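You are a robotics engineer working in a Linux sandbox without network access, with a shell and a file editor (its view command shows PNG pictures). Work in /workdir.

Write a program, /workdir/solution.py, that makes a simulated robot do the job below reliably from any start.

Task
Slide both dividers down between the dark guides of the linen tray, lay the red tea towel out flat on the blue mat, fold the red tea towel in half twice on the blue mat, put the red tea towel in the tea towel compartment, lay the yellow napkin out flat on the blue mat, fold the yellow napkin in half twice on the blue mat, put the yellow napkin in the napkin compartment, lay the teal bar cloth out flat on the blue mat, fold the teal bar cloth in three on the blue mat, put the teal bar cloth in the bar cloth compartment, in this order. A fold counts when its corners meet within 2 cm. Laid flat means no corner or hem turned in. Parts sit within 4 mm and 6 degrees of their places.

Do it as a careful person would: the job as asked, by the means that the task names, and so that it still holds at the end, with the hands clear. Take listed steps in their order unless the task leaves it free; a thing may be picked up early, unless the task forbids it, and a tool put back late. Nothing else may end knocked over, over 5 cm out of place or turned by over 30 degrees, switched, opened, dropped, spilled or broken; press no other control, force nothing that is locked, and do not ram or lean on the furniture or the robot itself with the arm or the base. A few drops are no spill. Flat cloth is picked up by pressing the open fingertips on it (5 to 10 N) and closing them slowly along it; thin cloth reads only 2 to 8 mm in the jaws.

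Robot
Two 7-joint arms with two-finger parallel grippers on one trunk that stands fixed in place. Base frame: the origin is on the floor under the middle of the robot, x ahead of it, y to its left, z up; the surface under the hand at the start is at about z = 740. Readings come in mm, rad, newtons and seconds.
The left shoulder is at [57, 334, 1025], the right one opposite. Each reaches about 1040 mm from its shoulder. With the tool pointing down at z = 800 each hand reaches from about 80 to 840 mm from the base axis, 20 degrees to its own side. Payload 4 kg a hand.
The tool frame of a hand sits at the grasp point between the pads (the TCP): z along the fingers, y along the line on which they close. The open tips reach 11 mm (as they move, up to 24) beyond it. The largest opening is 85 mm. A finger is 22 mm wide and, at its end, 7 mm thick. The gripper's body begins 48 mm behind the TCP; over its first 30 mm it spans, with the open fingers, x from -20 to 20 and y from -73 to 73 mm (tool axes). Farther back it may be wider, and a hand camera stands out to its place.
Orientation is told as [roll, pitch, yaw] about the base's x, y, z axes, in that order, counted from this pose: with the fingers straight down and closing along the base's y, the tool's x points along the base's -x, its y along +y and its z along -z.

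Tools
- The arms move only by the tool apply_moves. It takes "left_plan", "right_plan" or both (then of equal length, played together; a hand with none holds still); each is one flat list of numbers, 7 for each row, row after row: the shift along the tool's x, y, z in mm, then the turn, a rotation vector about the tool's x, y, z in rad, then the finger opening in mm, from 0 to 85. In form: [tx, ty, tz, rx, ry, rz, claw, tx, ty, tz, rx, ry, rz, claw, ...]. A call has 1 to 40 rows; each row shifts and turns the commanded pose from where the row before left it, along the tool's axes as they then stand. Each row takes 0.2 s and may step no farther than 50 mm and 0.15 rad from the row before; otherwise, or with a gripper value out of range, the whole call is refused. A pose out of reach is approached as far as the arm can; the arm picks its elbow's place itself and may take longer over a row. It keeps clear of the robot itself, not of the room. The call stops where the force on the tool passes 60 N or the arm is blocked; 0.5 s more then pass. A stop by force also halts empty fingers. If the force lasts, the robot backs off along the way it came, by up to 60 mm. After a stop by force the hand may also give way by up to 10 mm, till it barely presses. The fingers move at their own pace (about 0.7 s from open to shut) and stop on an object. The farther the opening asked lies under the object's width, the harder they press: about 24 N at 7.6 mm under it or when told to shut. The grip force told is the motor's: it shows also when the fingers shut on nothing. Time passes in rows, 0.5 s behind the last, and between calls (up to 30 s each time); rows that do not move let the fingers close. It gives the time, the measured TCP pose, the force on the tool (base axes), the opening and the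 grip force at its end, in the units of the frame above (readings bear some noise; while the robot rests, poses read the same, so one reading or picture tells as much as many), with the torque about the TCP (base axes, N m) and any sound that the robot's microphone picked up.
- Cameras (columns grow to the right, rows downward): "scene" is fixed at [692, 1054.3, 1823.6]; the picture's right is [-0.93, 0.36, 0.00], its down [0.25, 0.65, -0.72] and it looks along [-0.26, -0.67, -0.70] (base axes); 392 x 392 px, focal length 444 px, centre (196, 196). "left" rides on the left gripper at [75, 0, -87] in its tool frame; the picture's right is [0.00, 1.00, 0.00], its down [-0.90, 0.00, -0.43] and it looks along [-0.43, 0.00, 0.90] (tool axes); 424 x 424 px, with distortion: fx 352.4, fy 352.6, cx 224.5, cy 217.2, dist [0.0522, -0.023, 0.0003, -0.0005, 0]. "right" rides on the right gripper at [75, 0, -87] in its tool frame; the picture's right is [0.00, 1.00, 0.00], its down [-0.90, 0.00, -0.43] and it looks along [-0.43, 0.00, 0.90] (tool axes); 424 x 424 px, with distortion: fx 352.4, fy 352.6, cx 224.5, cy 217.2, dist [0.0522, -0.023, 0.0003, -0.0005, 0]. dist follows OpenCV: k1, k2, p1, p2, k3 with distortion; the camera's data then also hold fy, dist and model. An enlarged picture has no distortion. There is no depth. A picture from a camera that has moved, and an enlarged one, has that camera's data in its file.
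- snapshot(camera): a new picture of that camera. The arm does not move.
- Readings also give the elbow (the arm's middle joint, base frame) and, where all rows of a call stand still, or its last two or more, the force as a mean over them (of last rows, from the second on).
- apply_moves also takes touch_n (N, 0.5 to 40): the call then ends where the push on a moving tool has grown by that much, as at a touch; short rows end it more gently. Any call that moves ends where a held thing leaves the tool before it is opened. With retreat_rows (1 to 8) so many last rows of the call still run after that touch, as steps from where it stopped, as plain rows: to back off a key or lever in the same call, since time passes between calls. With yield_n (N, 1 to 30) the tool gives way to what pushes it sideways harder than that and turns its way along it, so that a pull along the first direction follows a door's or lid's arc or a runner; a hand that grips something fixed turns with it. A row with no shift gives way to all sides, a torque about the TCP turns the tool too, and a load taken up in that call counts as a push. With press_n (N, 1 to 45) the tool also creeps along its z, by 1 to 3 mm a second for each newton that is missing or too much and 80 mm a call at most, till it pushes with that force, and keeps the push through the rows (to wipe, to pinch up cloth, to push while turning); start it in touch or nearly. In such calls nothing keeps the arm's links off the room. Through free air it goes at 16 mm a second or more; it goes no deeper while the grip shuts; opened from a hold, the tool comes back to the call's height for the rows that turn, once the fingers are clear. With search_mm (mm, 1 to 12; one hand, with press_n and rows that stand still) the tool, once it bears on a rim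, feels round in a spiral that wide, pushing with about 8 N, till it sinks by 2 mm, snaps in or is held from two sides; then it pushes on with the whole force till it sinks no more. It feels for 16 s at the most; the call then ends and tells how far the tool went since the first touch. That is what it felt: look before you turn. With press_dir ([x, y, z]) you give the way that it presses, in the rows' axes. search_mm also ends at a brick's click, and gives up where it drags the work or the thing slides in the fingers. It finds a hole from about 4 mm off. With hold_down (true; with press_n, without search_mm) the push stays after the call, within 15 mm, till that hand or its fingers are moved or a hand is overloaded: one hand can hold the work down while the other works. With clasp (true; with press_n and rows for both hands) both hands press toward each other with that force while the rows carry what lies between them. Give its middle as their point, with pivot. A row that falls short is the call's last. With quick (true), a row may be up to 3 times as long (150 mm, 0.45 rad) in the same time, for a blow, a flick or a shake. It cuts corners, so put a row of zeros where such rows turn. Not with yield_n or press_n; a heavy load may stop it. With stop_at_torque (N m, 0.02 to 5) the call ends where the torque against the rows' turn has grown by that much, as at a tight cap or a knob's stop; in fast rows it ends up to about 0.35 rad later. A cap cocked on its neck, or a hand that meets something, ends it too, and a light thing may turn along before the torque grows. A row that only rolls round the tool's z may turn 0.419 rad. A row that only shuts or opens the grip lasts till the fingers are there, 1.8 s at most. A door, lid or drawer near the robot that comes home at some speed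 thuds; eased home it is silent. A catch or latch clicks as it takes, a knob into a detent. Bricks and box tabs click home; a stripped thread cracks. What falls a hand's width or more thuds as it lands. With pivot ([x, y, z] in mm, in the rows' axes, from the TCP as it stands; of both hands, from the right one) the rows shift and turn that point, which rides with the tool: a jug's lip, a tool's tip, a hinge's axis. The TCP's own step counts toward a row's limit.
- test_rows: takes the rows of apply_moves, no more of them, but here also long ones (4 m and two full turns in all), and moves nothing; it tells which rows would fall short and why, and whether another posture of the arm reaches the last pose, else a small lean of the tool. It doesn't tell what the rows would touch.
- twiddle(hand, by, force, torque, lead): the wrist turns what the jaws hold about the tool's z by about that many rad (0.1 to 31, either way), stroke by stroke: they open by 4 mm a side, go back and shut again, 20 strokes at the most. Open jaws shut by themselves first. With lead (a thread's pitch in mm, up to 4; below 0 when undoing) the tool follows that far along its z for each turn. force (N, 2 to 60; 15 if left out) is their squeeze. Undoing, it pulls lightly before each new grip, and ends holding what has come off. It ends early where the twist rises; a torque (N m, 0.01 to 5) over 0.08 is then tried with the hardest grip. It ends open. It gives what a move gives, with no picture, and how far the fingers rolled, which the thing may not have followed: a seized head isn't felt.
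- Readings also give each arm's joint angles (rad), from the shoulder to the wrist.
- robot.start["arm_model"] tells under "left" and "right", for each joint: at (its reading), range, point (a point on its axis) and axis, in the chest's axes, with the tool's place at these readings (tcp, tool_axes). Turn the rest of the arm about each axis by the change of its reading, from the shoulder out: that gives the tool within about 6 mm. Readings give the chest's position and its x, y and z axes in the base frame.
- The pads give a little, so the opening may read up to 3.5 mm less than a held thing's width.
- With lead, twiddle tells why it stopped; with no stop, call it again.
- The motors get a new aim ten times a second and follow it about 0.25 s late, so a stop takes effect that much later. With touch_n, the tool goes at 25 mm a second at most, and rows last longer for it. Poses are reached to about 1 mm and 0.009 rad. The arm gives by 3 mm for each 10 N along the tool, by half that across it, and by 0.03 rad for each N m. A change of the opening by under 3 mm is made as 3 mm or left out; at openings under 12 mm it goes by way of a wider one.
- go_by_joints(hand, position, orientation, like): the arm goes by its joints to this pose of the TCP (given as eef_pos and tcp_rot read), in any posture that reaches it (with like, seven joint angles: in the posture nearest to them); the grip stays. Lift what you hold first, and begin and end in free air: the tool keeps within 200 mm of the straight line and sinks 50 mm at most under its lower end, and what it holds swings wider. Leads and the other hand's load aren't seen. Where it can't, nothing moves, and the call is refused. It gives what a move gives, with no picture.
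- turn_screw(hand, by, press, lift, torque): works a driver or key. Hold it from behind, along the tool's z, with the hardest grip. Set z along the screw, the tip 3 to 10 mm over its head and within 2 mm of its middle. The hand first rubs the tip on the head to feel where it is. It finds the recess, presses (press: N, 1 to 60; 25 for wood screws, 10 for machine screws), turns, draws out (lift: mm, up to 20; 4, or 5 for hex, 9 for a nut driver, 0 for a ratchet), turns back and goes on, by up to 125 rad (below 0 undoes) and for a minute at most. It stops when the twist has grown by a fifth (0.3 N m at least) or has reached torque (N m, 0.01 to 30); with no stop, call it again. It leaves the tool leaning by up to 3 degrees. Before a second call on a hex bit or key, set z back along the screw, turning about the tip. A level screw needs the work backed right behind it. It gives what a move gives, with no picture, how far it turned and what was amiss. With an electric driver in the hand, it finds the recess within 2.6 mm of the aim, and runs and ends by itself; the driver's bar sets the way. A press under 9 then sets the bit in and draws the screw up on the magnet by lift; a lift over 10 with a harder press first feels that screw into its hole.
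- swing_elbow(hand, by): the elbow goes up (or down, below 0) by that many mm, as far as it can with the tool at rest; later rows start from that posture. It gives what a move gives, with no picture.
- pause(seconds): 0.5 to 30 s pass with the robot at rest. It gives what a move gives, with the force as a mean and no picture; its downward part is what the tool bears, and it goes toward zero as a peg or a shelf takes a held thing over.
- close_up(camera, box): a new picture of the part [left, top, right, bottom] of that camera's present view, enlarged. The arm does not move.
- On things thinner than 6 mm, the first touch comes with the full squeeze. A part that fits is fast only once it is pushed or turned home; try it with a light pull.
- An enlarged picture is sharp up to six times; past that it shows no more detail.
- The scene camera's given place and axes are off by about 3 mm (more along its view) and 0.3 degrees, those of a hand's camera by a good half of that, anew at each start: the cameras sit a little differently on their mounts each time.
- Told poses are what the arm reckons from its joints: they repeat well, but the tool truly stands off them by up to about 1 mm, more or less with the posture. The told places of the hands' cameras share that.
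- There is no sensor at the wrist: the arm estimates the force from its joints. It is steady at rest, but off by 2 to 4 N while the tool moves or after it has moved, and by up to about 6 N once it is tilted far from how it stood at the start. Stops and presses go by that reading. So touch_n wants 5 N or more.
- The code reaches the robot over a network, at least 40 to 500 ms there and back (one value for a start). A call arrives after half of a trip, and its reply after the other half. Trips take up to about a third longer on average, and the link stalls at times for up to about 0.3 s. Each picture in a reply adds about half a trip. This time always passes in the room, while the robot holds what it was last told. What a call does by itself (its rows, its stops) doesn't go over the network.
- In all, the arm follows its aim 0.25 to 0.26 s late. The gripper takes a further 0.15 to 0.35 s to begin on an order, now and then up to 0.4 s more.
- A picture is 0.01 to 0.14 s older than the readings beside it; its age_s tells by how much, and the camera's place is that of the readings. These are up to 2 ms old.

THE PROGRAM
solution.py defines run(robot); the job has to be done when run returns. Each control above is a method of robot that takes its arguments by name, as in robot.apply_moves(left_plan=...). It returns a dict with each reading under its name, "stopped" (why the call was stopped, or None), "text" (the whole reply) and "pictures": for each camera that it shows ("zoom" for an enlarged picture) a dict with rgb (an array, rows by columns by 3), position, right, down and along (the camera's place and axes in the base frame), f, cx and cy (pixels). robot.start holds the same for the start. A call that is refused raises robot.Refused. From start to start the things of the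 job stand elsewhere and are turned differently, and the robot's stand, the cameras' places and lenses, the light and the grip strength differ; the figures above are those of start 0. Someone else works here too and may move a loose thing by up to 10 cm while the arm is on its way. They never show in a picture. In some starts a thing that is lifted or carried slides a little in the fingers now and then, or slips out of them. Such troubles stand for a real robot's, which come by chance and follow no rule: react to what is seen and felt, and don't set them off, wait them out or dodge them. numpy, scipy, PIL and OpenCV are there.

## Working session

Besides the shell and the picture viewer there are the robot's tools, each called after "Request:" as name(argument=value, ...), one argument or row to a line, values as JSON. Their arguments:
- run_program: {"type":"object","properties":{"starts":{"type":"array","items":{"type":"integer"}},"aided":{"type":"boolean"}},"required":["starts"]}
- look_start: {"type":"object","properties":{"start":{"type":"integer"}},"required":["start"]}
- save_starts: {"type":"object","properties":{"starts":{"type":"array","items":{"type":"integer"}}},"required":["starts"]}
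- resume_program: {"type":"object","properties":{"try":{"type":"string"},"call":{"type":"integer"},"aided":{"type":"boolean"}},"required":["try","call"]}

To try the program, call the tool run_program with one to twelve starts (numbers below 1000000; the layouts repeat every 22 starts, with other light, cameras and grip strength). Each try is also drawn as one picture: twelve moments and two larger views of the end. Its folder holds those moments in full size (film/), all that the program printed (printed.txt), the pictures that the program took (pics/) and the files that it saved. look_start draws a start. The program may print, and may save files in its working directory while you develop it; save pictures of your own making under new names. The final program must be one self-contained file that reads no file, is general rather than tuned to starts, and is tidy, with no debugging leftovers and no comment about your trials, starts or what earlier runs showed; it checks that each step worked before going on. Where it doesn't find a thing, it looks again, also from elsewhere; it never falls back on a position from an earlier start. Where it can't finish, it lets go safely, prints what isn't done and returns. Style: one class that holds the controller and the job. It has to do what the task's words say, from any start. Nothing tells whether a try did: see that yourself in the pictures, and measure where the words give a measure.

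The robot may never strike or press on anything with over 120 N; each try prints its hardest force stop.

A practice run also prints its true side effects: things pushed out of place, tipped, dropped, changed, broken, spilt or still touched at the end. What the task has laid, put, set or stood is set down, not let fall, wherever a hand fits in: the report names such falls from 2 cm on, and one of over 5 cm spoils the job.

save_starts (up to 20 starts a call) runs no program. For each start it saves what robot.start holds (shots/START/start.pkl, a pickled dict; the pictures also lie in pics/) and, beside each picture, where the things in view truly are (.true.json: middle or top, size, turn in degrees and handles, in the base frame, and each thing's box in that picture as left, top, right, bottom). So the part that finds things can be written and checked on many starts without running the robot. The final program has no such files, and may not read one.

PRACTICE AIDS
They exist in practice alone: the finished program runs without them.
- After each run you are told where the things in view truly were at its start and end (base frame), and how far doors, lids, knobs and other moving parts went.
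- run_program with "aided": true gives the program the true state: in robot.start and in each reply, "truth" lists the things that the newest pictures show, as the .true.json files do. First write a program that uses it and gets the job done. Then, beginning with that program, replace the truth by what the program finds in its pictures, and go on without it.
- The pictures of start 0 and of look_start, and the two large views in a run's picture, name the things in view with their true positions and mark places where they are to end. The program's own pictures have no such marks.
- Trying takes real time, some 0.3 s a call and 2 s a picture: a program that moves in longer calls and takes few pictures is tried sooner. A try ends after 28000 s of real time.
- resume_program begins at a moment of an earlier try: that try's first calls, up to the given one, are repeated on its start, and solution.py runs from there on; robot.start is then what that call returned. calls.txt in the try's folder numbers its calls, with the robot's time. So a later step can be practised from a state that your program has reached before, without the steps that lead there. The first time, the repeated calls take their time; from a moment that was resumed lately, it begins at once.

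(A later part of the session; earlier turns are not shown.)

```bash
cd /workdir && cat dev/p3_tray.py dev/p6_flow.py
```

```text
    # ------------------------------------------------------------------ the tray and its dividers

    def tray_patch(self, pic, places):
        """The tray's patch on a grid of places, without narrow things beside it (None without it), and the grid's seen part."""
        patch, seen = patch_of(pic, "bamboo", places, self.level + 46)
        if patch is None:
            return None, seen
        step = places[1, 0, 0] - places[0, 0, 0]
        core = patch & (distance_to(~patch & seen) * step > 66)
        near = distance_to(core) * step < 96
        return (patch & near if (patch & near).sum() * step ** 2 > 35000 else None), seen & (near | ~patch)

    def tray_in_scene(self):
        pic, places = self.picture("scene"), grid(self.tray[:2], 400, 2.0)
        patch, seen = self.tray_patch(pic, places)
        return [view_of(pic, np.zeros_like(seen) if patch is None else patch, seen, places, self.level + 46)]

    def tray_has_moved(self):
        """Whether the scene camera shows the tray's outline much better elsewhere than where it was."""
        views = self.tray_in_scene()
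        here, there = (fit_box(views, self.tray, TRAY, [0, 1, 3], scales) for scales in ((3,), (40, 12, 4)))
        best = max((here, there), key=lambda box: (np.abs(off_box(views, box, TRAY)) < 5).sum())
        return np.abs(box_corners(best, TRAY) - box_corners(self.tray, TRAY)).max() > 22

    def in_tray(self, along, height):
        return self.tray[:3] + [*along * heading(self.tray[3]), height - TRAY[2] / 2]

    def tray_at(self, middle):
        """The tray's box from a close look at a place, or None; its dark guides tell which way round it stands."""
        for _ in range(3):
            places, views, pics, covered = grid(middle, 420), [], [], []
            for shift, yaw in ((-40, -OUTWARD), (40, np.pi - OUTWARD)):
                self.travel(eased({"right": pose_at(middle + [0, shift], self.level + 400, yaw)})[0], 85)
                pics.append(self.picture("right"))
                patch, seen = self.tray_patch(pics[-1], places)
                if patch is None:
                    return None
                views.append(view_of(pics[-1], patch, seen, places, self.level + 46))
                covered.append(places[patch])
            centre, size, turn = cv2.minAreaRect(np.vstack(covered).astype(np.float32))
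            tray = np.array([*centre, self.level + 22, np.radians(turn + 90 * (size[0] < size[1])), 0, 0])
            tray = fit_box(views, tray, TRAY, [0, 1, 3], (15, 4))
            if np.linalg.norm(tray[:2] - middle) < 50 and (np.abs(off_box(views, tray, TRAY)) < 3).mean() > 0.6:
                posts = np.array([[slot + a, b] for slot in SLOTS for a in (-7, 7) for b in (-136, 136)]) @ box_axes(tray)[:2, :2].T
                light = [np.median([sample(pic, (tray[:2] + way * posts)[None], tray[2])[0][0, :, 2] for pic in pics]) for way in (1, -1)]
                return tray + [0, 0, 0, np.pi * (light[0] > light[1]), 0, 0]
            middle = tray[:2]
        return None

    def find_tray(self):
        for middle in self.sightings(lambda pic, places: self.tray_patch(pic, places)[0]):
            self.tray = self.tray_at(middle)
            if self.tray is not None:
                return
        raise Stuck("the linen tray is not to be seen")

    def strips_in(self, pic, places):
        """The long patches of bamboo outside the tray on a grid of places, and the grid's seen part."""
        tint, seen = sample(pic, places, self.level + 24)
        step = places[1, 0, 0] - places[0, 0, 0]
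        off_tray = off_box([(pic["position"], self.level + 24, places.reshape(-1, 2))], self.tray, TRAY).reshape(seen.shape)
        seen &= off_tray > 4 + 4 * step
        yellow = colour_masks(tint, "yellow")[1] & seen & (tint[..., 2] > np.log(60))
        seen &= distance_to(ndimage.binary_opening(yellow)) * step > 30
        bamboo = colour_masks(tint, "bamboo")[0]
        shaded = self.on_mat(places, -20) & (tint[..., 1] < 0.02) & (distance_to(bamboo) * step < 18)
        labels = ndimage.label((bamboo | shaded) & seen, np.ones((3, 3)))[0]
        long = [k + 1 for k, spans in enumerate(ndimage.find_objects(labels)) if max(s.stop - s.start for s in spans) * step > 60]
        return np.where(np.isin(labels, long), labels, 0), seen

    def dividers_in(self, pics, middle):
        """The boxes of the dividers that the pictures show."""
        places, views, guesses, found = grid(middle, 280, 0.8), [], [], []
        for pic in pics:
            labels, seen = self.strips_in(pic, places)
            views.append(view_of(pic, labels > 0, seen, places, self.level + 24))
            for label in np.unique(labels)[1:]:
                centre, size, turn = cv2.minAreaRect(places[labels == label].astype(np.float32))
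                yaw = np.radians(turn + 90 * (size[0] < size[1]))
                if max(size) > 200:
                    guesses += [np.array([*centre + across * normal(heading(yaw)), self.level + z, yaw, 0, roll])
                                for across in np.arange(-(min(size) // 16), min(size) // 16 + 1) * 8
                                for z, roll in ((22, 0), (21, np.pi / 2), (3, np.pi / 2), (16, 1), (16, -1))]

        def worth(box, leeway):
            off = off_box(views, box, DIVIDER)
            return (np.abs(off) < leeway).sum() - 2 * (off < -2 * leeway).sum()

        while guesses and len(found) < 2:
            guesses.sort(key=lambda box: -worth(box, 4))
            box = max((fit_box(views, box, DIVIDER, list(range(6)), (6, 1.5)) for box in guesses[:6]), key=lambda box: worth(box, 1.5))
            if worth(box, 1.5) < 60 * len(pics):
                break
            if abs(wrapped(box[5], np.pi)) < 0.2 and abs(box[4]) < 0.05:
                upright = np.r_[box[:2], self.level + (20 if self.on_mat(box[:2]) else 24), box[3], 0, 0]
                box = fit_box(views, upright, DIVIDER, [0, 1, 3], (2,))
            slid = box + np.arange(-16, 16.1, 0.5)[:, None] * np.r_[box_axes(box)[:, 0], 0, 0, 0]
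            worths = np.array([worth(box, 2) for box in slid])
            box = np.average(slid, 0, np.exp((worths - worths.max()) / 4))
            found.append(box)
            views = without(views, off_box(views, box, DIVIDER) < 3)
        return found

    def find_dividers(self, near):
        """The dividers that are not in the tray, sought first at a place if one is given."""
        def spotted(pic, places):
            labels = self.strips_in(pic, places)[0] * (np.linalg.norm(places - self.mat, axis=2) < 560)
            labels *= places[..., 0] > self.mat[0] - MAT_SIZE[0] / 2
            return main_part(labels, labels > 0) if labels.any() else None

        for middle in itertools.chain([] if near is None else [near], self.sightings(spotted)):
            for _ in range(2):
                pics = []
                for shift in (-110, 30):
                    self.travel(self.view_poses(HANDS, middle + [shift, 0], 110, 290), 85)
                    pics += [self.picture(hand) for hand in HANDS]
                found = self.dividers_in(pics, middle)
                if not found:
                    break
                if np.linalg.norm(found[0][:2] - middle) < 90:
                    return found
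                middle = found[0][:2]
        raise Stuck("a divider is not to be seen")

    @staticmethod
    def lie_of(box):
        """Whether a divider stands on its edge, and its axis that points up."""
        axes = box_axes(box)
        standing = bool(abs(axes[2, 2]) > 0.8)
        up = axes[:, 2 if standing else 1]
        return standing, up * np.sign(up[2])

    @staticmethod
    def holding(hold, centre, yaw, tilt=0.0):
        """The pose of a hand that holds a divider on edge, off its middle and leaning along it."""
        offset, lean = hold
        return pose_at(centre[:2] + offset * heading(yaw), centre[2] + 2 - offset * tilt, yaw, (lean + tilt) * heading(yaw))

    def plan_hold(self, hand, box, goal, across):
        """How a hand can take a divider from its box to a goal: (cost, hold, pose that takes it, yaw at the goal), or None."""
        standing, up = self.lie_of(box)
        options = sorted((abs(offset) / 130 + abs(lean) + 12 * tip, (offset, lean), tip)
                         for offset, lean, tip in itertools.product((0, 40, -40, 80, -80), (0, 0.2, -0.2, 0.4, -0.4), (0, 0.06, 0.12, 0.2)))
        for (cost, hold, tip), yaw, later in itertools.product(options, yaws_across(hand, box[:2], normal(heading(box[3]))),
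                                                               yaws_across(hand, goal[:2], across)):
            side = normal(heading(yaw))
            tip *= np.sign(side @ (SHOULDER[hand] - box[:3])[:2])
            take = shifted(self.holding(hold, box[:3] - 9 * (not standing) * up, yaw, up[:2] @ heading(yaw)),
                           [*22 * tip * side * standing, 0, 0, *side * (tip + np.arcsin(side @ up[:2]) * (not standing))])
            poses = [shifted(pose, [0, 0, z]) for pose in (take, self.holding(hold, goal, later)) for z in (0, 75)]
            if all(faults({hand: pose}).max() < 6 and wrist_room(hand, pose) > 0.25 for pose in poses):
                return cost, hold, take, later
        return None

    def take_divider(self, hand, box, pose):
        """Grip a divider and draw it up.  True if the hand has it."""
        standing = self.lie_of(box)[0]
        opening, width = (26, DIVIDER[1]) if standing else (56, DIVIDER[2])
        if not self.travel(eased({hand: shifted(pose, [0, 0, 110]), OTHER[hand]: self.rest_pose(OTHER[hand])})[0], opening):
            return False
        pic, places = self.picture(hand), grid(box[:2], 150, 0.8)
        labels, seen = self.strips_in(pic, places)
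        if (np.abs(off_box([view_of(pic, labels > 0, seen, places, self.level + 24)], box, DIVIDER)) < 3).sum() < 50:
            return False
        self.move({hand: shifted(pose, [0, 0, 30])})
        if not self.move({hand: pose}, step=6, touch_n=7):
            if self.pose(hand)[2] > pose[2] + 9:
                return False
            self.nudge([hand], [0, 0, 3])
        self.set_fingers([hand], 0)
        if abs(self.width(hand) - width) > 5:
            self.let_go([hand], opening)
            return False
        return self.move({hand: shifted(pose, [0, 0, 45])}, eased({hand: at_height(pose, self.level + 105)})[0], step=25) and self.holds([hand])

    def stand_divider(self, hand, hold, spot, yaw):
        """Set the held divider down on its edge."""
        pose = self.holding(hold, spot, yaw)
        if self.move({hand: shifted(pose, [0, 0, 85])}, {hand: shifted(pose, [0, 0, 35])}):
            self.move({hand: shifted(pose, [0, 0, -8])}, step=5, touch_n=8)
            self.set_fingers([hand], 0, 0, 0, press_n=5)
        self.let_go([hand], 30)

    def turn_on_edge(self, giver, offset, spot):
        """Pass a divider that is held flat to the other hand, which takes it by its faces; gives that hand's hold."""
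        taker = OTHER[giver]
        centre, along = spot + [0, 0, 90], np.array([1., 0.])
        yaws = {hand: yaws_across(hand, centre[:2], normal(along))[0] for hand in HANDS}
        grips = {giver: offset * heading(yaws[giver])}
        grips[taker] = grips[giver] - 70 * np.copysign(1, grips[giver] @ along) * along
        ups = {hand: np.array([0, SIDE[hand], 1]) / np.sqrt(2) for hand in HANDS}

        def at(hand, back):
            tips = centre + [*grips[hand], 0] + back * ups[hand]
            return pose_at(tips, tips[2], yaws[hand], (0, SIDE[hand] * np.pi / 4))

        self.set_fingers([taker], 40)
        if not (self.move({giver: at(giver, -5)}) and self.move({taker: at(taker, 150)}, {taker: at(taker, 40)})
                and self.move({taker: at(taker, 2)}, step=6, touch_n=7)):
            return None
        self.set_fingers([taker], 0)
        if not self.holds([taker]):
            return None
        self.set_fingers([giver], 60)
        self.move({giver: at(giver, 150)}, {giver: self.rest_pose(giver)})
        return grips[taker] @ heading(yaws[taker]), 0.0

    def slide_in(self, hold, seat, yaw):
        """Lower the held divider between its guides, one end first.  True if it is home."""
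        def at(shift, height, tilt):
            return {"right": self.holding(hold, seat + [*shift * heading(yaw), height], yaw, tilt)}

        if not self.move(at(-3, 80, 0.07), at(-3, 62, 0.07)) or self.tray_has_moved():
            return False
        self.move(at(-3, 39, 0.07), step=5, touch_n=8)
        touched = not self.move(at(5.5, 39, 0.07), step=1.2, touch_n=6)
        shift = (self.pose("right")[:2] - at(0, 39, 0.07)["right"][:2]) @ heading(yaw) - (2.6 if touched else 2.0)
        self.move(at(shift, 39, 0.07), at(shift, 24, 0), at(shift, -8, 0), step=5, touch_n=9)
        if self.holds(["right"]):
            self.set_fingers(["right"], 0, 0, 0, press_n=8)
        if self.holds(["right"]) and self.pose("right")[2] > seat[2] + 12:
            self.nudge(["right"], [0, 0, 60], step=25)
            return False
        self.let_go(["right"], 26)
        return self.is_seated(seat, yaw)

    def is_seated(self, seat, yaw):
        """Feel whether a divider's top edge is level with the rim near both of its ends."""
        for way in (1, -1):
            pose = self.holding((90 * way, 0), seat + [0, 0, DIVIDER[2] / 2 - 2], yaw)
            self.travel(eased({"right": shifted(pose, [0, 0, 45])}, 20)[0], 0)
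            missed = self.move(eased({"right": shifted(pose, [0, 0, -7])}, 20)[0], step=5, touch_n=8)
            height = self.pose("right")[2] - pose[2]
            self.nudge(["right"], [0, 0, 50])
            if missed or abs(height) > 4.5:
                return False
        return True

    def fit_divider(self, slot):
        """Bring a divider from wherever it is, and however it lies, between the guides of a slot."""
        spot = np.array([self.mat[0], np.clip(-60, self.mat[1] - 90, self.mat[1] + 90), self.level + 20])
        near = None
        for _ in range(10):
            if self.tray_has_moved():
                self.find_tray()
            seat, across = self.in_tray(slot, 28), heading(self.tray[3])
            found = self.find_dividers(near)
            if len(found) == 2 and not self.obstacles:
                self.obstacles = [footprint(np.r_[(found[0] + found[1])[:3] / 2, found[0][3], 0, 0], np.array([180, 100, 20]))]
            box = min(found, key=lambda box: box[0] + 200 * (not self.lie_of(box)[0]))
            near, standing = box[:2], self.lie_of(box)[0]
            errands = [("right", seat, 0)] * standing + [("left", spot, 1), ("right", spot, 1.1)]
            plans = [(plan[0] + price, hand, goal, *plan[1:]) for hand, goal, price in errands
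                     for plan in [self.plan_hold(hand, box, goal, across)] if plan]
            if not plans:
                raise Stuck("a divider is out of reach")
            _, hand, goal, hold, pose, yaw = min(plans, key=lambda plan: plan[0])
            if not self.take_divider(hand, box, pose):
                continue
            if not standing:
                hold, hand = self.turn_on_edge(hand, hold[0], spot), OTHER[hand]
                yaw = yaws_across(hand, spot[:2], across)[0]
                if hold is None:
                    self.give_up_hold(HANDS)
                    near = spot[:2]
                    continue
            if goal is seat and self.slide_in(hold, seat, yaw):
                return
            near = None
            if self.holds([hand]):
                self.stand_divider(hand, hold, spot, yaw)
                near = spot[:2]
        raise Stuck("a divider does not go between its guides")
    # ------------------------------------------------------------------ the job

    def flat_quad(self, shape, size, leeway):
        """The corners of a cloth that lies flat on the mat, else None."""
        quad, misfit = quad_of(shape["outline"])
        sides = np.sort(np.linalg.norm(quad - np.roll(quad, 1, 0), axis=1))
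        blunt = max(np.linalg.norm(shape["outline"] - corner, axis=1).min() for corner in quad)
        flaws = [abs(1 - shape["area"] / size.prod()) / 0.055, misfit / 15, blunt / 11, np.abs(np.repeat(np.sort(size), 2) - sides).max() / 24]
        return quad if max(flaws) < 1 + leeway and self.on_mat(quad, 3).all() else None

    def folded_quad(self, shape, size, leeway):
        """The corners of a folded cloth whose leaves lie square on each other, else None."""
        quad, misfit = quad_of(shape["outline"])
        excess = np.sort(cv2.minAreaRect(shape["outline"].astype(np.float32))[1]) - np.sort(size)
        flaws = [abs(1 - shape["area"] / size.prod()) / 0.25, misfit / 30, np.abs(excess).max() / 32]
        return quad if max(flaws) < 1 + leeway else None

    def is_put_away(self, colour, size):
        """Whether the folded cloth lies squarely on the floor of its compartment."""
        middle = self.compartment(colour)
        self.travel(self.view_poses(["right"], middle, 50, 260), 85)
        places = grid(middle, 220)
        tint, seen = sample(self.picture("right"), places, self.level + 14)
        patch = distance_to(distance_to(ndimage.binary_opening(colour_masks(tint, colour)[1] & seen, iterations=2)) > 20) > 20
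        if not patch.any():
            return False
        points = places[main_part(patch, patch)]
        inside = (points - self.tray[:2]) @ box_axes(self.tray)[:2, :2]
        low, high = CLOTHS[colour]["compartment"]
        beyond = max(low - inside[:, 0].min(), inside[:, 0].max() - high, np.abs(inside[:, 1]).max() - INSIDE[1] / 2)
        excess = np.sort(cv2.minAreaRect(points.astype(np.float32))[1]) - np.sort(size)
        self.hook("put", beyond, excess, len(points) / size.prod())
        return beyond < 12 and np.abs(excess).max() < 50

    def put_away(self, colour, quad, size):
        """Take the folded cloth a step toward its compartment.  True once it lies there."""
        if self.tray_has_moved():
            self.find_tray()
        if CLOTHS[colour]["leaves"] == 3:
            return self.carry_strip(colour, quad) and self.is_put_away(colour, size)
        room = self.facing(quad, -LEFTWARD)[:2, 1].mean() - footprint(self.tray, TRAY)[:, 1].max()
        if room < 160:
            self.slide(quad, (178 - room) * LEFTWARD)
            return False
        return self.carry(colour, quad, AHEAD) and self.is_put_away(colour, size)

    def do_cloth(self, colour):
        """Spread a cloth, fold it and put it away.

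        After each step, its outline on the mat tells whether the step is done, or can be tried again.
        If it shows neither, the work on this cloth begins anew."""
        whole = np.array(CLOTHS[colour]["size"])
        if CLOTHS[colour]["leaves"] == 3:
            steps = [(whole, lambda quad: self.fold_in_three(quad, AHEAD))]
            folded = whole / [1, 3]
        else:
            steps = [(whole, lambda quad: self.lift_in_half(quad, AHEAD)), (whole / [1, 2], lambda quad: self.fold_end_over(colour, quad, AHEAD))]
            folded = whole / 2
        steps.append((folded, lambda quad: self.put_away(colour, quad, folded)))
        shape = None
        for attempt in range(12):
            if not self.open_in_air(shape or self.find_cloth(colour), colour):
                self.give_up_hold()
            stages = [0]
            for _ in range(9):
                shape = self.look_at_mat(colour)
                matches = [(stage, (self.folded_quad if stage else self.flat_quad)(shape, steps[stage][0], 0.05 * attempt))
                           for stage in stages if shape and shape["whole"]]
                stage, quad = next((match for match in matches if match[1] is not None), (0, None))
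                self.hook("stage", stage, quad)
                if quad is None:
                    break
                if steps[stage][1](quad):
                    return
                stages, shape = range(stage, min(stage + 2, len(steps))), None
            for hand in HANDS:
                self.travel({hand: self.rest_pose(hand)}, 85)
                self.take_posture(hand)
        raise Stuck(f"the {CLOTHS[colour]['name']} does not come out neat")

    def set_up(self):
        for hand in HANDS:
            self.take_posture(hand)
        self.find_mat()
        self.find_tray()

    def run(self):
        steps = [("finding the mat and the tray", self.set_up, ())]
        steps += [(f"fitting divider {number}", self.fit_divider, (slot,)) for number, slot in enumerate(SLOTS, 1)]
        steps += [(f"folding and putting away the {cloth['name']}", self.do_cloth, (colour,)) for colour, cloth in CLOTHS.items()]
        try:
            while steps:
                steps[0][1](*steps[0][2])
                steps.pop(0)
        except (Stuck, self.robot.Refused) as trouble:
            print(f"Stopped: {trouble}.  Not done: {'; '.join(name for name, _, _ in steps)}.")
            self.give_up_hold()
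        else:
            self.travel({hand: self.rest_pose(hand) for hand in HANDS}, 85)
            print("The dividers are in, and the three cloths lie folded in their compartments.")


def run(robot):
    LinenJob(robot).run()
```

```bash
cd /workdir && sed -n 338,392p dev/p1_head.py; sed -n 1,14p dev/p2_core.py; cat dev/p4_cloth.py
```

```text
# A box is the vector [x, y, z, yaw, pitch, roll].  A view is a camera's place, a level, and the
# points on that level behind the outline of what the camera sees of bamboo.

def box_axes(box):
    return Rotation.from_euler("ZYX", box[3:]).as_matrix()


def box_corners(box, size):
    return box[:3] + np.array(list(itertools.product((-0.5, 0.5), repeat=3))) * size @ box_axes(box).T


def footprint(box, size):
    return cv2.convexHull(box_corners(box, size)[:, :2].astype(np.float32))[:, 0].astype(float)


def off_box(views, box, size):
    """How far each point of the views lies outside a box's outline."""
    corners, distances = box_corners(box, size), []
    for eye, z, points in views:
        shadow = eye[:2] + (corners[:, :2] - eye[:2]) * (eye[2] - z) / (eye[2] - corners[:, 2:])
        hull = shadow[cv2.convexHull(shadow.astype(np.float32), returnPoints=False)[:, 0]]
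        out = -normal((np.roll(hull, -1, 0) - hull).T)
        out /= np.linalg.norm(out, axis=0)
        distances.append((points @ out - (hull * out.T).sum(1)).max(1))
    return np.concatenate(distances)


def fit_box(views, box, size, free, scales):
    """The box that fits the views best when its `free` entries may change, with ever less regard for strays."""
    box, units = box.copy(), np.array([1, 1, 1, 0.007, 0.007, 0.05])[free]

    def misfit(x):
        trial = box.copy()
        trial[free] += x * units
        return np.r_[off_box(views, trial, size), 0.05 * x]

    for scale in scales:
        box[free] += units * optimize.least_squares(misfit, np.zeros(len(free)), loss="arctan", f_scale=scale, max_nfev=15, ftol=1e-4).x
    return box


def view_of(pic, mask, seen, places, z):
    contours = cv2.findContours(mask.astype(np.uint8), cv2.RETR_EXTERNAL, cv2.CHAIN_APPROX_NONE)[0]
    columns, rows = np.vstack([np.zeros((0, 1, 2), int), *contours])[::3, 0].T
    inside = ndimage.binary_erosion(seen, iterations=4)[rows, columns]
    return pic["position"], z, places[rows[inside], columns[inside]]


def without(views, dropped):
    parts = np.split(dropped, np.cumsum([len(points) for _, _, points in views])[:-1])
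    return [(eye, z, points[~part]) for (eye, z, points), part in zip(views, parts)]


class LinenJob:
    def __init__(self, robot):
        self.robot = robot
        self.reading = robot.start
        self.grip = {hand: 85.0 for hand in HANDS}
        self.mount = {hand: np.zeros(6) for hand in HANDS}
        self.mat = np.array([440., 0.])
        self.mat_turn = 0.0
        self.level = 742.0
        self.tray = None
        self.obstacles = []
        self.random = np.random.default_rng(0)

    # ------------------------------------------------------------------ moving
    # ------------------------------------------------------------------ handling cloth

    def work_fingers(self, hands, widths, draws, force):
        """Press the fingertips on the cloth and take them through the widths.

        A hand with a way in `draws` moves so that its finger on that side stays in its place."""
        for _ in range(3):
            now, first = self.poses(hands), min(self.width(hand) for hand in hands)
            path = [{hand: shifted(now[hand], [*draws.get(hand, np.zeros(2)) * (first - width) / 2, tip_rise(first) - tip_rise(width)])
                     for hand in hands} for width in widths]
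            downward = {"press_dir": (-axes_of(*now.values())[2]).tolist()} if len(now) == 1 else {}
            if self.play(path, widths, press_n=force, **downward):
                return
            reached = min(self.width(hand) for hand in hands)
            widths = [reached] * 3 + [width for width in widths[:-1] if (width - reached) * (widths[-1] - reached) > 0] + widths[-1:]

    def pinch(self, poses, opening, draws={}, lift=(0, 0, 30), pile=0.0):
        """Pinch the cloth at the given poses and raise it a little.  True if every hand has it.

        A hand that comes up empty tries again, with a wider bite, where its fingers met."""
        def at(height):
            return {hand: at_height(pose, self.level + height + pile * (height > 10) + 11 * np.sin(np.linalg.norm(pose[4:])) - tip_rise(opening))
                    for hand, pose in poses.items()}

        hands = list(poses)
        if not self.travel(eased(at(65), 20)[0], opening):
            return False
        for _ in range(3):
            if not self.move(at(32)):
                break
            self.move(at(7), step=5, touch_n=7)
            if any(self.pose(hand)[2] > pose[2] and self.force(hand)[2] > 4 for hand, pose in at(16).items()):
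                break
            self.work_fingers(poses, [opening] * 5 + [*np.arange(opening - 5, 12, -5), 0, 0, 0], draws, 10)
            shut = {hand: at_height(pose, max(pose[2], self.level + 5)) for hand, pose in self.poses(hands).items()}
            self.move({hand: shifted(pose, lift) for hand, pose in shut.items()})
            if self.holds(hands):
                return True
            poses, opening, draws = {hand: shut[hand] for hand in hands if not self.holds([hand])}, min(opening + 8, 85), {}
            self.grip.update(dict.fromkeys(poses, opening))
            self.move({**shut, **at(32)})
        return False

    def holds(self, hands):
        return all(self.width(hand) > 0.6 for hand in hands)

    def let_go(self, hands, opening=36.0):
        self.set_fingers(hands, opening)
        self.nudge(hands, [0, 0, 60], step=30)

    def give_up_hold(self, hands=HANDS):
        """Trail whatever the hands still hold down on the mat, and let go."""
        hands = sorted(hands, key=lambda hand: (self.holds([hand]), self.pose(hand)[2]))
        for hand in hands:
            pose = self.pose(hand)
            if hand == hands[-1] and self.holds([hand]):
                height = pose[2] - self.level
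                toward = unit(self.mat - pose[:2]) * min(height, np.linalg.norm(self.mat - pose[:2]) + 60) * (height > 70)
                self.move(eased({hand: pose_at(pose[:2] + toward, self.level + 25, pose[3])})[0], step=30)
            self.set_fingers([hand], 50)
            self.nudge([hand], [0, 0, 30] - 50 * axes_of(self.pose(hand))[:, 2], step=30)
            self.move({hand: self.rest_pose(hand)})

    def plan_lay(self, holds, inward, span, landings, profile, face=1):
        """A way to lift a cloth by two holds, keep them `span` apart and trail it down, with its cost.

        A hold is a spot and the direction in which the fingers close.  The cloth lies toward `inward`.
        The profile gives the way down as (distance to go, height, lean)."""
        drafts = []
        for (left, right), (trail, end, price) in itertools.product((holds, holds[::-1]), landings):
            line, centre = left[0] - right[0], (left[0] + right[0]) / 2
            outward = -face * np.sign(cross(line, inward)) * normal(line)
            turn = wrapped(bearing(trail) - bearing(outward))
            top, height = end - profile[0][0] * trail, profile[0][1]
            keys = [(centre, 0, 0, np.linalg.norm(line), 0, 20), (centre, 60, 0, span - 3, 0, 4),
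                    ((2 * centre + top) / 3, max(height * 0.6, 80), 0.25, span - 3, 0, 1),
                    ((centre + 2 * top) / 3, height * 0.9, 0.65, span - 3, 0, 1), (top, height, 1, span - 3, 0, 1)]
            keys += [(end - back * trail, z, 1, span, lean, 1 if back else 8) for back, z, lean in profile]
            for yaws in itertools.product(yaws_across("left", *left), yaws_across("right", *right)):
                stations = [({hand: pose_at(middle + SIDE[hand] * apart / 2 * heading(bearing(line) + turn * share),
                                            self.level + z, yaw + turn * share, lean * trail)
                              for hand, yaw in zip(HANDS, yaws)}, rocking) for middle, z, share, apart, lean, rocking in keys]
                drafts.append((stations, price + 0.1 * abs(turn)))
        return best_way(drafts)

    def line_of_hands(self):
        return self.pose("left")[:2] - self.pose("right")[:2]

    def tension(self):
        return (self.force("right") - self.force("left"))[:2] @ unit(self.line_of_hands()) / 2

    def stretch(self, longest):
        """Part the hands till the cloth between them is just taut; gives by how much they have parted."""
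        line = self.line_of_hands()
        for _ in range(3):
            room = longest - np.linalg.norm(self.line_of_hands())
            parted = {hand: shifted(self.pose(hand), SIDE[hand] * room / 2 * unit(line)) for hand in HANDS}
            if room < 5 or self.move(parted, step=5, touch_n=5) or self.tension() > 1.8 or not self.holds(HANDS):
                break
        return self.line_of_hands() - line - (1.5 * np.clip(self.tension(), 0, 14) + 2) * unit(line)

    # ------------------------------------------------------------------ spreading
    # The cloth is hung up by a pinch in its middle.  A corner that hangs out is taken flat between the
    # pads, and the free hand runs down its hem to the next corner.  So no corner gets a crease.

    def work_place(self):
        return np.array([self.mat[0], np.clip(0, self.mat[1] - 110, self.mat[1] + 20)])

    def is_free(self, spot):
        """Whether fingers can come down on a spot: on the table or in a compartment, and clear of the divider rest."""
        along, across = (spot - self.tray[:2]) @ box_axes(self.tray)[:2, :2]
        if abs(across) < INSIDE[1] / 2 - 40 and abs(along) < INSIDE[0] / 2 - 40:
            return np.abs(along - np.array(SLOTS)).min() > 40
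        return spot[0] > self.mat[0] - MAT_SIZE[0] / 2 - 5 and all(
            depth_in(box, spot) < -28 for box in self.obstacles + [footprint(self.tray, TRAY)])

    def find_cloth(self, colour):
        """The shape of a cloth, wherever it lies."""
        for middle in self.sightings(lambda pic, places: patch_of(pic, colour, places, self.level + 10)[0]):
            hand = "left" if middle[1] > -100 else "right"
            for _ in range(2):
                self.travel(self.view_poses([hand], middle, 10), 85)
                shape = self.shape_in([self.picture(hand)], colour, middle)
                if shape is None or shape["whole"]:
                    break
                middle = shape["middle"]
            if shape is not None:
                return shape
        raise Stuck(f"the {CLOTHS[colour]['name']} is not to be seen")

    def hang_up(self, shape, colour):
        """Pinch a cloth off its middle, so that one corner hangs lowest, and hold it up over the mat.

        Gives the hand that has it, or None."""
        outline, diagonal, drafts = shape["outline"], np.hypot(*CLOTHS[colour]["size"]), []
        offsets = (outline[::12] - shape["middle"]) * self.random.uniform(0.3, 0.5, (len(outline[::12]), 1))
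        spots = shape["middle"] + offsets
        merits = np.array([min(depth_in(outline, spot), 30.) * self.is_free(spot) for spot in spots])
        merits += (merits > 12) * np.linalg.norm(offsets, axis=1) / 2
        for index in [*np.argsort(-merits)[:3], np.argmin(spots[:, 0] + 1000 * (merits <= 12))]:
            for hand, across in itertools.product(HANDS, (AHEAD, LEFTWARD)):
                for yaw in yaws_across(hand, spots[index], across) if merits[index] > 8 else ():
                    stations = [(pose_at(spots[index], self.level, yaw), 20), (pose_at(spots[index], self.level + 60, yaw), 20),
                                (pose_at((3 * spots[index] + self.work_place()) / 4, self.level + 0.8 * diagonal, yaw), 1),
                                (pose_at(self.work_place(), self.level + min(diagonal, 420), SIDE[hand] * 0.85 * np.pi), 1)]
                    drafts.append(([({hand: pose}, rocking) for pose, rocking in stations], 0.3 * (hand == "right") - merits[index] / 100))
        way, _ = best_way(drafts, 6)
        if way is None:
            raise Stuck(f"the {CLOTHS[colour]['name']} is out of reach")
        (hand,) = way[0]
        self.travel({OTHER[hand]: self.rest_pose(OTHER[hand])})
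        return hand if self.pinch(way[0], 44, pile=14) and self.move(*way[2:], step=35) and self.holds([hand]) else None

    def side_view(self, hand, colour, azimuth):
        """Look from the side at a cloth that hangs low over the mat.

        Gives the camera's place; for each downward tip of the outline, the lines of sight to it and
        to its edges; and a test that tells which places the cloth may fill."""
        axis, out = self.work_place(), heading(azimuth)
        pose = pose_at(axis, self.level + 75, azimuth + SIDE[hand] * np.pi, 0.77 * out)
        self.move(eased({hand: shifted(pose, np.r_[265 * out, 118] - axes_of(pose) @ CAMERA)})[0], grip=85)
        pic = self.picture(hand)
        eye, places = pic["position"], grid((0, self.level + 60), (160, 120))
        xy, z = axis + places[..., :1] * normal(out), places[..., 1]
        behind = lifted(pic, xy, np.minimum(z, eye[2] - 1)[..., None], self.level)
        tint, seen = sample(pic, xy, z)
        seen &= np.linalg.norm(behind - xy, axis=-1) < 750
        maybe, sure = colour_masks(tint, colour)
        hides_mat = self.on_mat(behind, -6) & (tint[..., :2] @ MAT_TINT < 0.55 * MAT_TINT @ MAT_TINT)
        labels, _ = ndimage.label(ndimage.binary_opening(seen & (hides_mat | maybe & (distance_to(sure) < 24)), np.ones((2, 2))))
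        parts = np.flatnonzero(np.bincount(labels[sure])[1:] > 40) + 1
        inner, tips = ndimage.binary_erosion(seen, iterations=3), []
        for label in parts:
            outline = outline_of(labels == label, places)
            heights = outline[:, 1] + 1e-6 * np.arange(len(outline))
            for index in np.flatnonzero(heights == ndimage.minimum_filter1d(heights, 31, mode="wrap")):
                tip, *edges = points = outline[(index + np.array([0, -26, 26])) % len(outline)]
                if inner[tuple(np.round(tip - places[0, 0]).astype(int))] and cross(*(edges - tip)) < 60:
                    tips.append(np.c_[axis + points[:, :1] * normal(out), points[:, 1]] - eye)

        def may_fill(points):
            hits = eye + (points - eye) * ((axis - eye[:2]) @ out) / ((points - eye)[:, :2] @ out)[:, None]
            cells = np.c_[(hits[:, :2] - axis) @ normal(out), hits[:, 2]] - places[0, 0]
            return ndimage.map_coordinates(np.isin(labels, parts) | ~seen, cells.T, order=0, cval=1)

        self.hook("view", eye, tips)
        return eye, sorted(tips, key=lambda sights: sights[0, 2])[:5], may_fill

    def corner_holds(self, hand, colour):
        """The ways to take a corner of the cloth that hangs from the other hand.

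        Each tells the holder's yaw that turns the corner's edge to this hand, the spot to take as seen from the
        holder, the hand's roll, the slant of the far hem, a cost, and what share of the fingers may meet cloth."""
        side, holder = SIDE[hand], self.pose(OTHER[hand])
        azimuths = sorted(side * np.array([0.75, 1.3, 1.85]), key=lambda azimuth: abs(azimuth - bearing(self.pose(hand)[4:])))
        eyes, tips, tests = zip(*[self.side_view(hand, colour, azimuth) for azimuth in azimuths])
        lowest = min([eye[2] + found[0][0, 2] for eye, found in zip(eyes, tips) if found], default=0)
        for sights in itertools.product(*tips):
            tip, miss = meeting_point(eyes, [sight[0] for sight in sights])
            if miss > 4 or tip[2] < self.level + 8:
                continue
            hems, misfit = hems_at(tip, eyes, sights)
            for near, far in (hems, hems[::-1]):
                face, spot = np.cross(near, far), tip + 13 * near + 14 * far
                out = unit(normal(face[:2])) * np.sign(normal(face[:2]) @ (near - far)[:2])
                x, y, _ = axes_of(pose_at(spot, 0, bearing(out) + np.pi, 1.5 * out)).T
                roll = np.clip(np.arctan((face @ x) / (face @ y)), -0.6, 0.6)
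                jaws = spot + (JAWS + [0, 0, 12]) @ axes_of(pose_at(spot, 0, bearing(out) + np.pi + roll, 1.5 * out)).T
                risk = np.all([may_fill(jaws) for may_fill in tests], 0).mean()
                cost = miss / 10 + 2 * misfit + 0.7 * far[2] + face[2] ** 2 + (tip[2] - lowest) / 60 + max(0, (holder[:2] - tip[:2]) @ out) / 80
                self.hook("tip", tip, miss, misfit, cost, risk, wrapped(side * 1.35 - bearing(out)))
                for turn in wrapped(side * 1.35 - bearing(out)) + np.array([0, 2, -2]) * np.pi:
                    if wrist_room(OTHER[hand], shifted(holder, [0, 0, 0, turn])) > 0.25:
                        doubt = risk + 0.1 * (abs(turn) > 0.9)
                        yield dict(yaw=holder[3] + turn, spot=spun(spot - holder[:3], turn), roll=roll, slant=np.arcsin(far[2]),
                                   cost=cost + 0.05 * abs(turn) + 3 * doubt, risk=doubt)

    def turn_holder(self, holder, z, yaw, rise=0.0):
        """Hold the cloth at a height and a yaw, leaning so that the hand can still go up by `rise`, and let it settle."""
        self.move({holder: at_height(eased({holder: pose_at(self.work_place(), z + rise, yaw)})[0][holder], z)}, step=20)
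        self.set_fingers([holder], *[0] * 6)

    def choose_corner(self, hand, colour):
        """Turn the hanging cloth till a corner shows that the fingers can reach freely; gives the way to take it, or None."""
        holder, options, yaws = OTHER[hand], [], []
        for _ in range(5):
            now = self.pose(holder)
            eye, tips, _ = self.side_view(hand, colour, SIDE[hand] * 0.75)
            rise = self.level + 60 - eye[2] - tips[0][0, 2] if tips else -90
            if abs(rise) < 20 or now[2] + rise < self.level + 130:
                break
            self.turn_holder(holder, now[2] + rise, now[3], 80)
        for look in range(5):
            if yaws:
                unseen = [option for option in options if np.abs(wrapped(option["yaw"] - np.array(yaws))).min() > 0.4]
                unseen.append(dict(cost=2.6, yaw=SIDE[holder] * (0.2 * np.pi + (abs(yaws[-1]) + 0.9) % (1.5 * np.pi))))
                self.turn_holder(holder, self.pose(holder)[2], min(unseen, key=lambda option: option["cost"])["yaw"], 80)
            if not self.holds([holder]):
                break
            yaws.append(self.pose(holder)[3])
            options += self.corner_holds(hand, colour)
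            free = [option for option in options if option["risk"] < 0.12 + 0.025 * look and option["cost"] < 1.45 + 0.05 * look]
            if free:
                return min(free, key=lambda option: option["cost"])
        return None

    def take_corner(self, hand, colour):
        """Take a corner of the cloth that the other hand holds up; gives the slant of its far hem, or None."""
        holder, out, hold = OTHER[hand], heading(SIDE[hand] * 1.35), self.choose_corner(hand, colour)
        if hold is None:
            return None
        self.hook("choice", hold)
        pose = pose_at(self.work_place() + hold["spot"][:2], self.level + 150, SIDE[hand] * (1.35 + np.pi) + hold["roll"], 1.5 * out)
        self.move({hand: shifted(pose, [*190 * out, 40])}, grip=38)
        self.turn_holder(holder, pose[2] - hold["spot"][2], hold["yaw"])
        pose[:3], ahead = self.pose(holder)[:3] + hold["spot"], axes_of(pose)[:, 2]
        self.move({hand: shifted(pose, -70 * ahead)}, {hand: shifted(pose, 12 * ahead)}, step=28)
        self.hook("at tip", hand)
        self.set_fingers([hand], 0)
        return hold["slant"] if self.holds([hand]) else None

    def tracing(self, hand, top, down, back):
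        """The level pose of a hand at the hem that hangs from the other one."""
        return {hand: pose_at(top[:2] + [0, SIDE[hand] * back], top[2] - down, SIDE[hand] * OUTWARD, (0, SIDE[hand] * 1.38))}

    def presenting(self, hand, colour, lean):
        """The pose from which a hand lets a cloth hang by its corner, with a hem toward the other hand."""
        z = self.level + np.hypot(*CLOTHS[colour]["size"]) + 20
        return eased({hand: pose_at(self.work_place(), z, SIDE[hand] * np.pi / 2, (0, SIDE[hand] * min(lean, 1.2)))}, 5)[0]

    def hand_over(self, hand, colour):
        """Raise the hand that has a corner, rolling it with the cloth while the other one swings round and lets go."""
        other, side = OTHER[hand], SIDE[hand]
        low, high, top = self.pose(hand), self.pose(other), self.presenting(hand, colour, 0)[hand]
        way = []
        for share in (1 / 3, 2 / 3, 1):
            pose = low + share * (pose_at(top, top[2], top[3] + side * (np.pi - 2.1), (0, side * 1.4)) - low)
            apart = min(np.linalg.norm(high[:3] - low[:3]) * (1 - 0.25 * share), 330 - 130 * share)
            swung = pose[:3] + [-apart * np.sin(2.1 * share), -35 * side * share, apart * np.cos(2.1 * share)]
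            way.append(eased({hand: pose, other: np.r_[swung, high[3:]]})[0])
        if not self.move(*way, step=30):
            return False
        self.set_fingers([other], 50)
        self.nudge([other], [0, -side * 120, 30])
        return self.holds([hand])

    def trace_hem(self, hand, colour, lengths, held, lean):
        """Run loose jaws down the hem from the other hand, which has `held` of it, and take the next corner.

        Whether the hem is still between the pads is felt by shutting them.  They back away from it till they
        lose it, and so learn where to take it near its edge.  Gives which of the lengths it has, or None."""
        holder, gap = OTHER[hand], CLOTHS[colour]["thickness"] + 7
        self.grip[hand] = 40
        self.move({**self.presenting(holder, colour, lean), **self.tracing(hand, self.presenting(holder, colour, 0)[holder], 100, 170)}, step=30)
        self.set_fingers([holder], *[0] * 5)
        top = self.pose(holder)

        def at(along, back):
            return self.tracing(hand, top, np.sqrt(along ** 2 - back ** 2), back)

        def slide(*stations):
            path = [self.poses([hand])] + self.path_through(stations, 18)
            self.play(path + path[-1:] * 4, [gap] * (len(path) + 3) + [0])
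            self.hook("slid", hand)
            return self.holds([hand]) and self.width(hand) < gap - 2

        def slide_from_top(end, back):
            self.move(self.tracing(hand, top, top[2] - self.pose(hand)[2], 170), self.tracing(hand, top, 30, 90), grip=40)
            self.move(at(30, -4), step=20)
            self.hook("enter", hand)
            way = [at(end - 50, back - 14), at(end, back - 14)] * (back > 20)
            return slide(at(end - 100, min(back, 0)), *way, at(end - 50, back - 14 * (back > 20)), at(end, back))

        length, end, back = lengths[0], lengths[0] - held - 18, 6
        if not (self.holds([holder]) and slide_from_top(end, back)):
            return None
        if lengths[-1] > length and slide(at(end + lengths[-1] - length, 20)):
            length, end, back = lengths[-1], end + lengths[-1] - length, 20
        if self.holds([hand]) or slide_from_top(end, back):
            while back < 140 and slide(at(end - 50, back), at(end, back + 14)):
                back += 14
        return length if any(slide_from_top(end, back - margin) for margin in (9, 22)) else None

    def lay_out(self, tracer, colour, slant):
        """Draw the hem between the hands level and taut, trail the cloth down on the mat and let go.

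        The hands lean far out at first, so that the pull goes through the very hem.  Then they tilt forward:
        as the hem goes slack, it falls away from the cloth.  The first corner lands as it lies in the jaws."""
        holder, now, (width, depth) = OTHER[tracer], self.poses(), CLOTHS[colour]["size"]
        span, room = np.linalg.norm(now[holder][:3] - now[tracer][:3]), max(MAT_SIZE[1] - width - 40, 0) / 2
        end = self.mat + [depth - 176, np.clip(60 - self.mat[1], 0, room)]
        cramped = {"left": 0, "right": np.interp(end[1] - width / 2 - footprint(self.tray, TRAY)[:, 1].max(), [80, 200], [0.45, 0])}
        wide = {holder: 1.45, tracer: max(slant, 0) + 0.5}
        low = {holder: 1.45, tracer: 0.45 - cramped[tracer]}
        aside = SIDE[holder] * (np.pi / 2 + 0.85 * np.clip(slant, 0, 0.9))
        landing = np.r_[aside + SIDE[holder] * np.pi / 2, (1 - cramped[holder]) * heading(aside)]

        def station(to_go, z, span, tilt, leans, swing=np.pi / 2, landed=0.0):
            half = span / 2 * np.array([0, SIDE[holder] * np.sin(swing), np.cos(swing)])
            poses = {hand: shifted(tilted(pose_at(end - [to_go, 0], self.level + z, SIDE[hand] * yaw, (0, SIDE[hand] * leans[hand])), tilt), way * half)
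                     for hand, yaw, way in ((holder, np.pi / 2, 1), (tracer, OUTWARD, -1))}
            poses[holder][3:] += landed * (landing - poses[holder][3:])
            return eased(poses)[0]

        def taut():
            return np.linalg.norm(self.line_of_hands() + self.stretch(width - 5))

        height = (now[holder][2] + now[tracer][2]) / 2 - self.level
        if not self.move(station(depth / 2, height + 10, span - 8, 0, {holder: 1.3, tracer: 1.3}, 0.8),
                         station(depth / 2, depth + 30, span - 8, 0, wide), step=30):
            return False
        span = taut()
        self.hook("taut", span)
        if not (self.holds(HANDS) and self.move(station(depth / 2 + 30, depth + 30, span, 0.8, wide), station(depth - 10, depth + 25, span - 2, 0.8, low), step=30)):
            return False
        span = taut()
        self.hook("taut", span)
        way = [station(share * (depth - 10), 18 + share * (depth - 18), span + 5 * landed, 0.7, low, landed=landed)
               for share, landed in ((1, 0), (0.66, 0.4), (0.33, 0.8), (0, 1))]
        if not (self.holds(HANDS) and self.move(*way, step=30)):
            return False
        self.hook("down")
        self.set_fingers(HANDS, 21)
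        drawn = shifted(self.pose(holder), [34, SIDE[holder] * (28 - 45 * cramped[holder]), 8])
        self.move({**station(-40, 18, span, 0.5, low, landed=1), holder: drawn},
                  {**station(-45, 80, span, 0.3, low, landed=1), holder: shifted(drawn, [0, 0, 70])}, step=20)
        return True

    def open_in_air(self, shape, colour):
        """Take a cloth up, get hold of both ends of a long hem and lay it down by these."""
        holder = self.hang_up(shape, colour)
        slant = holder and self.take_corner(OTHER[holder], colour)
        if slant is None:
            return False
        lengths = sorted(set(CLOTHS[colour]["size"]))
        while True:
            holder = OTHER[holder]
            if not self.hand_over(holder, colour):
                return False
            for lean, held in ((0.55, 26), (0.25, 46)):
                length = self.trace_hem(OTHER[holder], colour, lengths, held, slant + lean)
                if length is not None or not self.holds([holder]):
                    break
            if length is None or not self.holds(HANDS):
                return False
            if length == lengths[-1]:
                return self.lay_out(OTHER[holder], colour, slant)
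            lengths, slant = lengths[1:], 0
```

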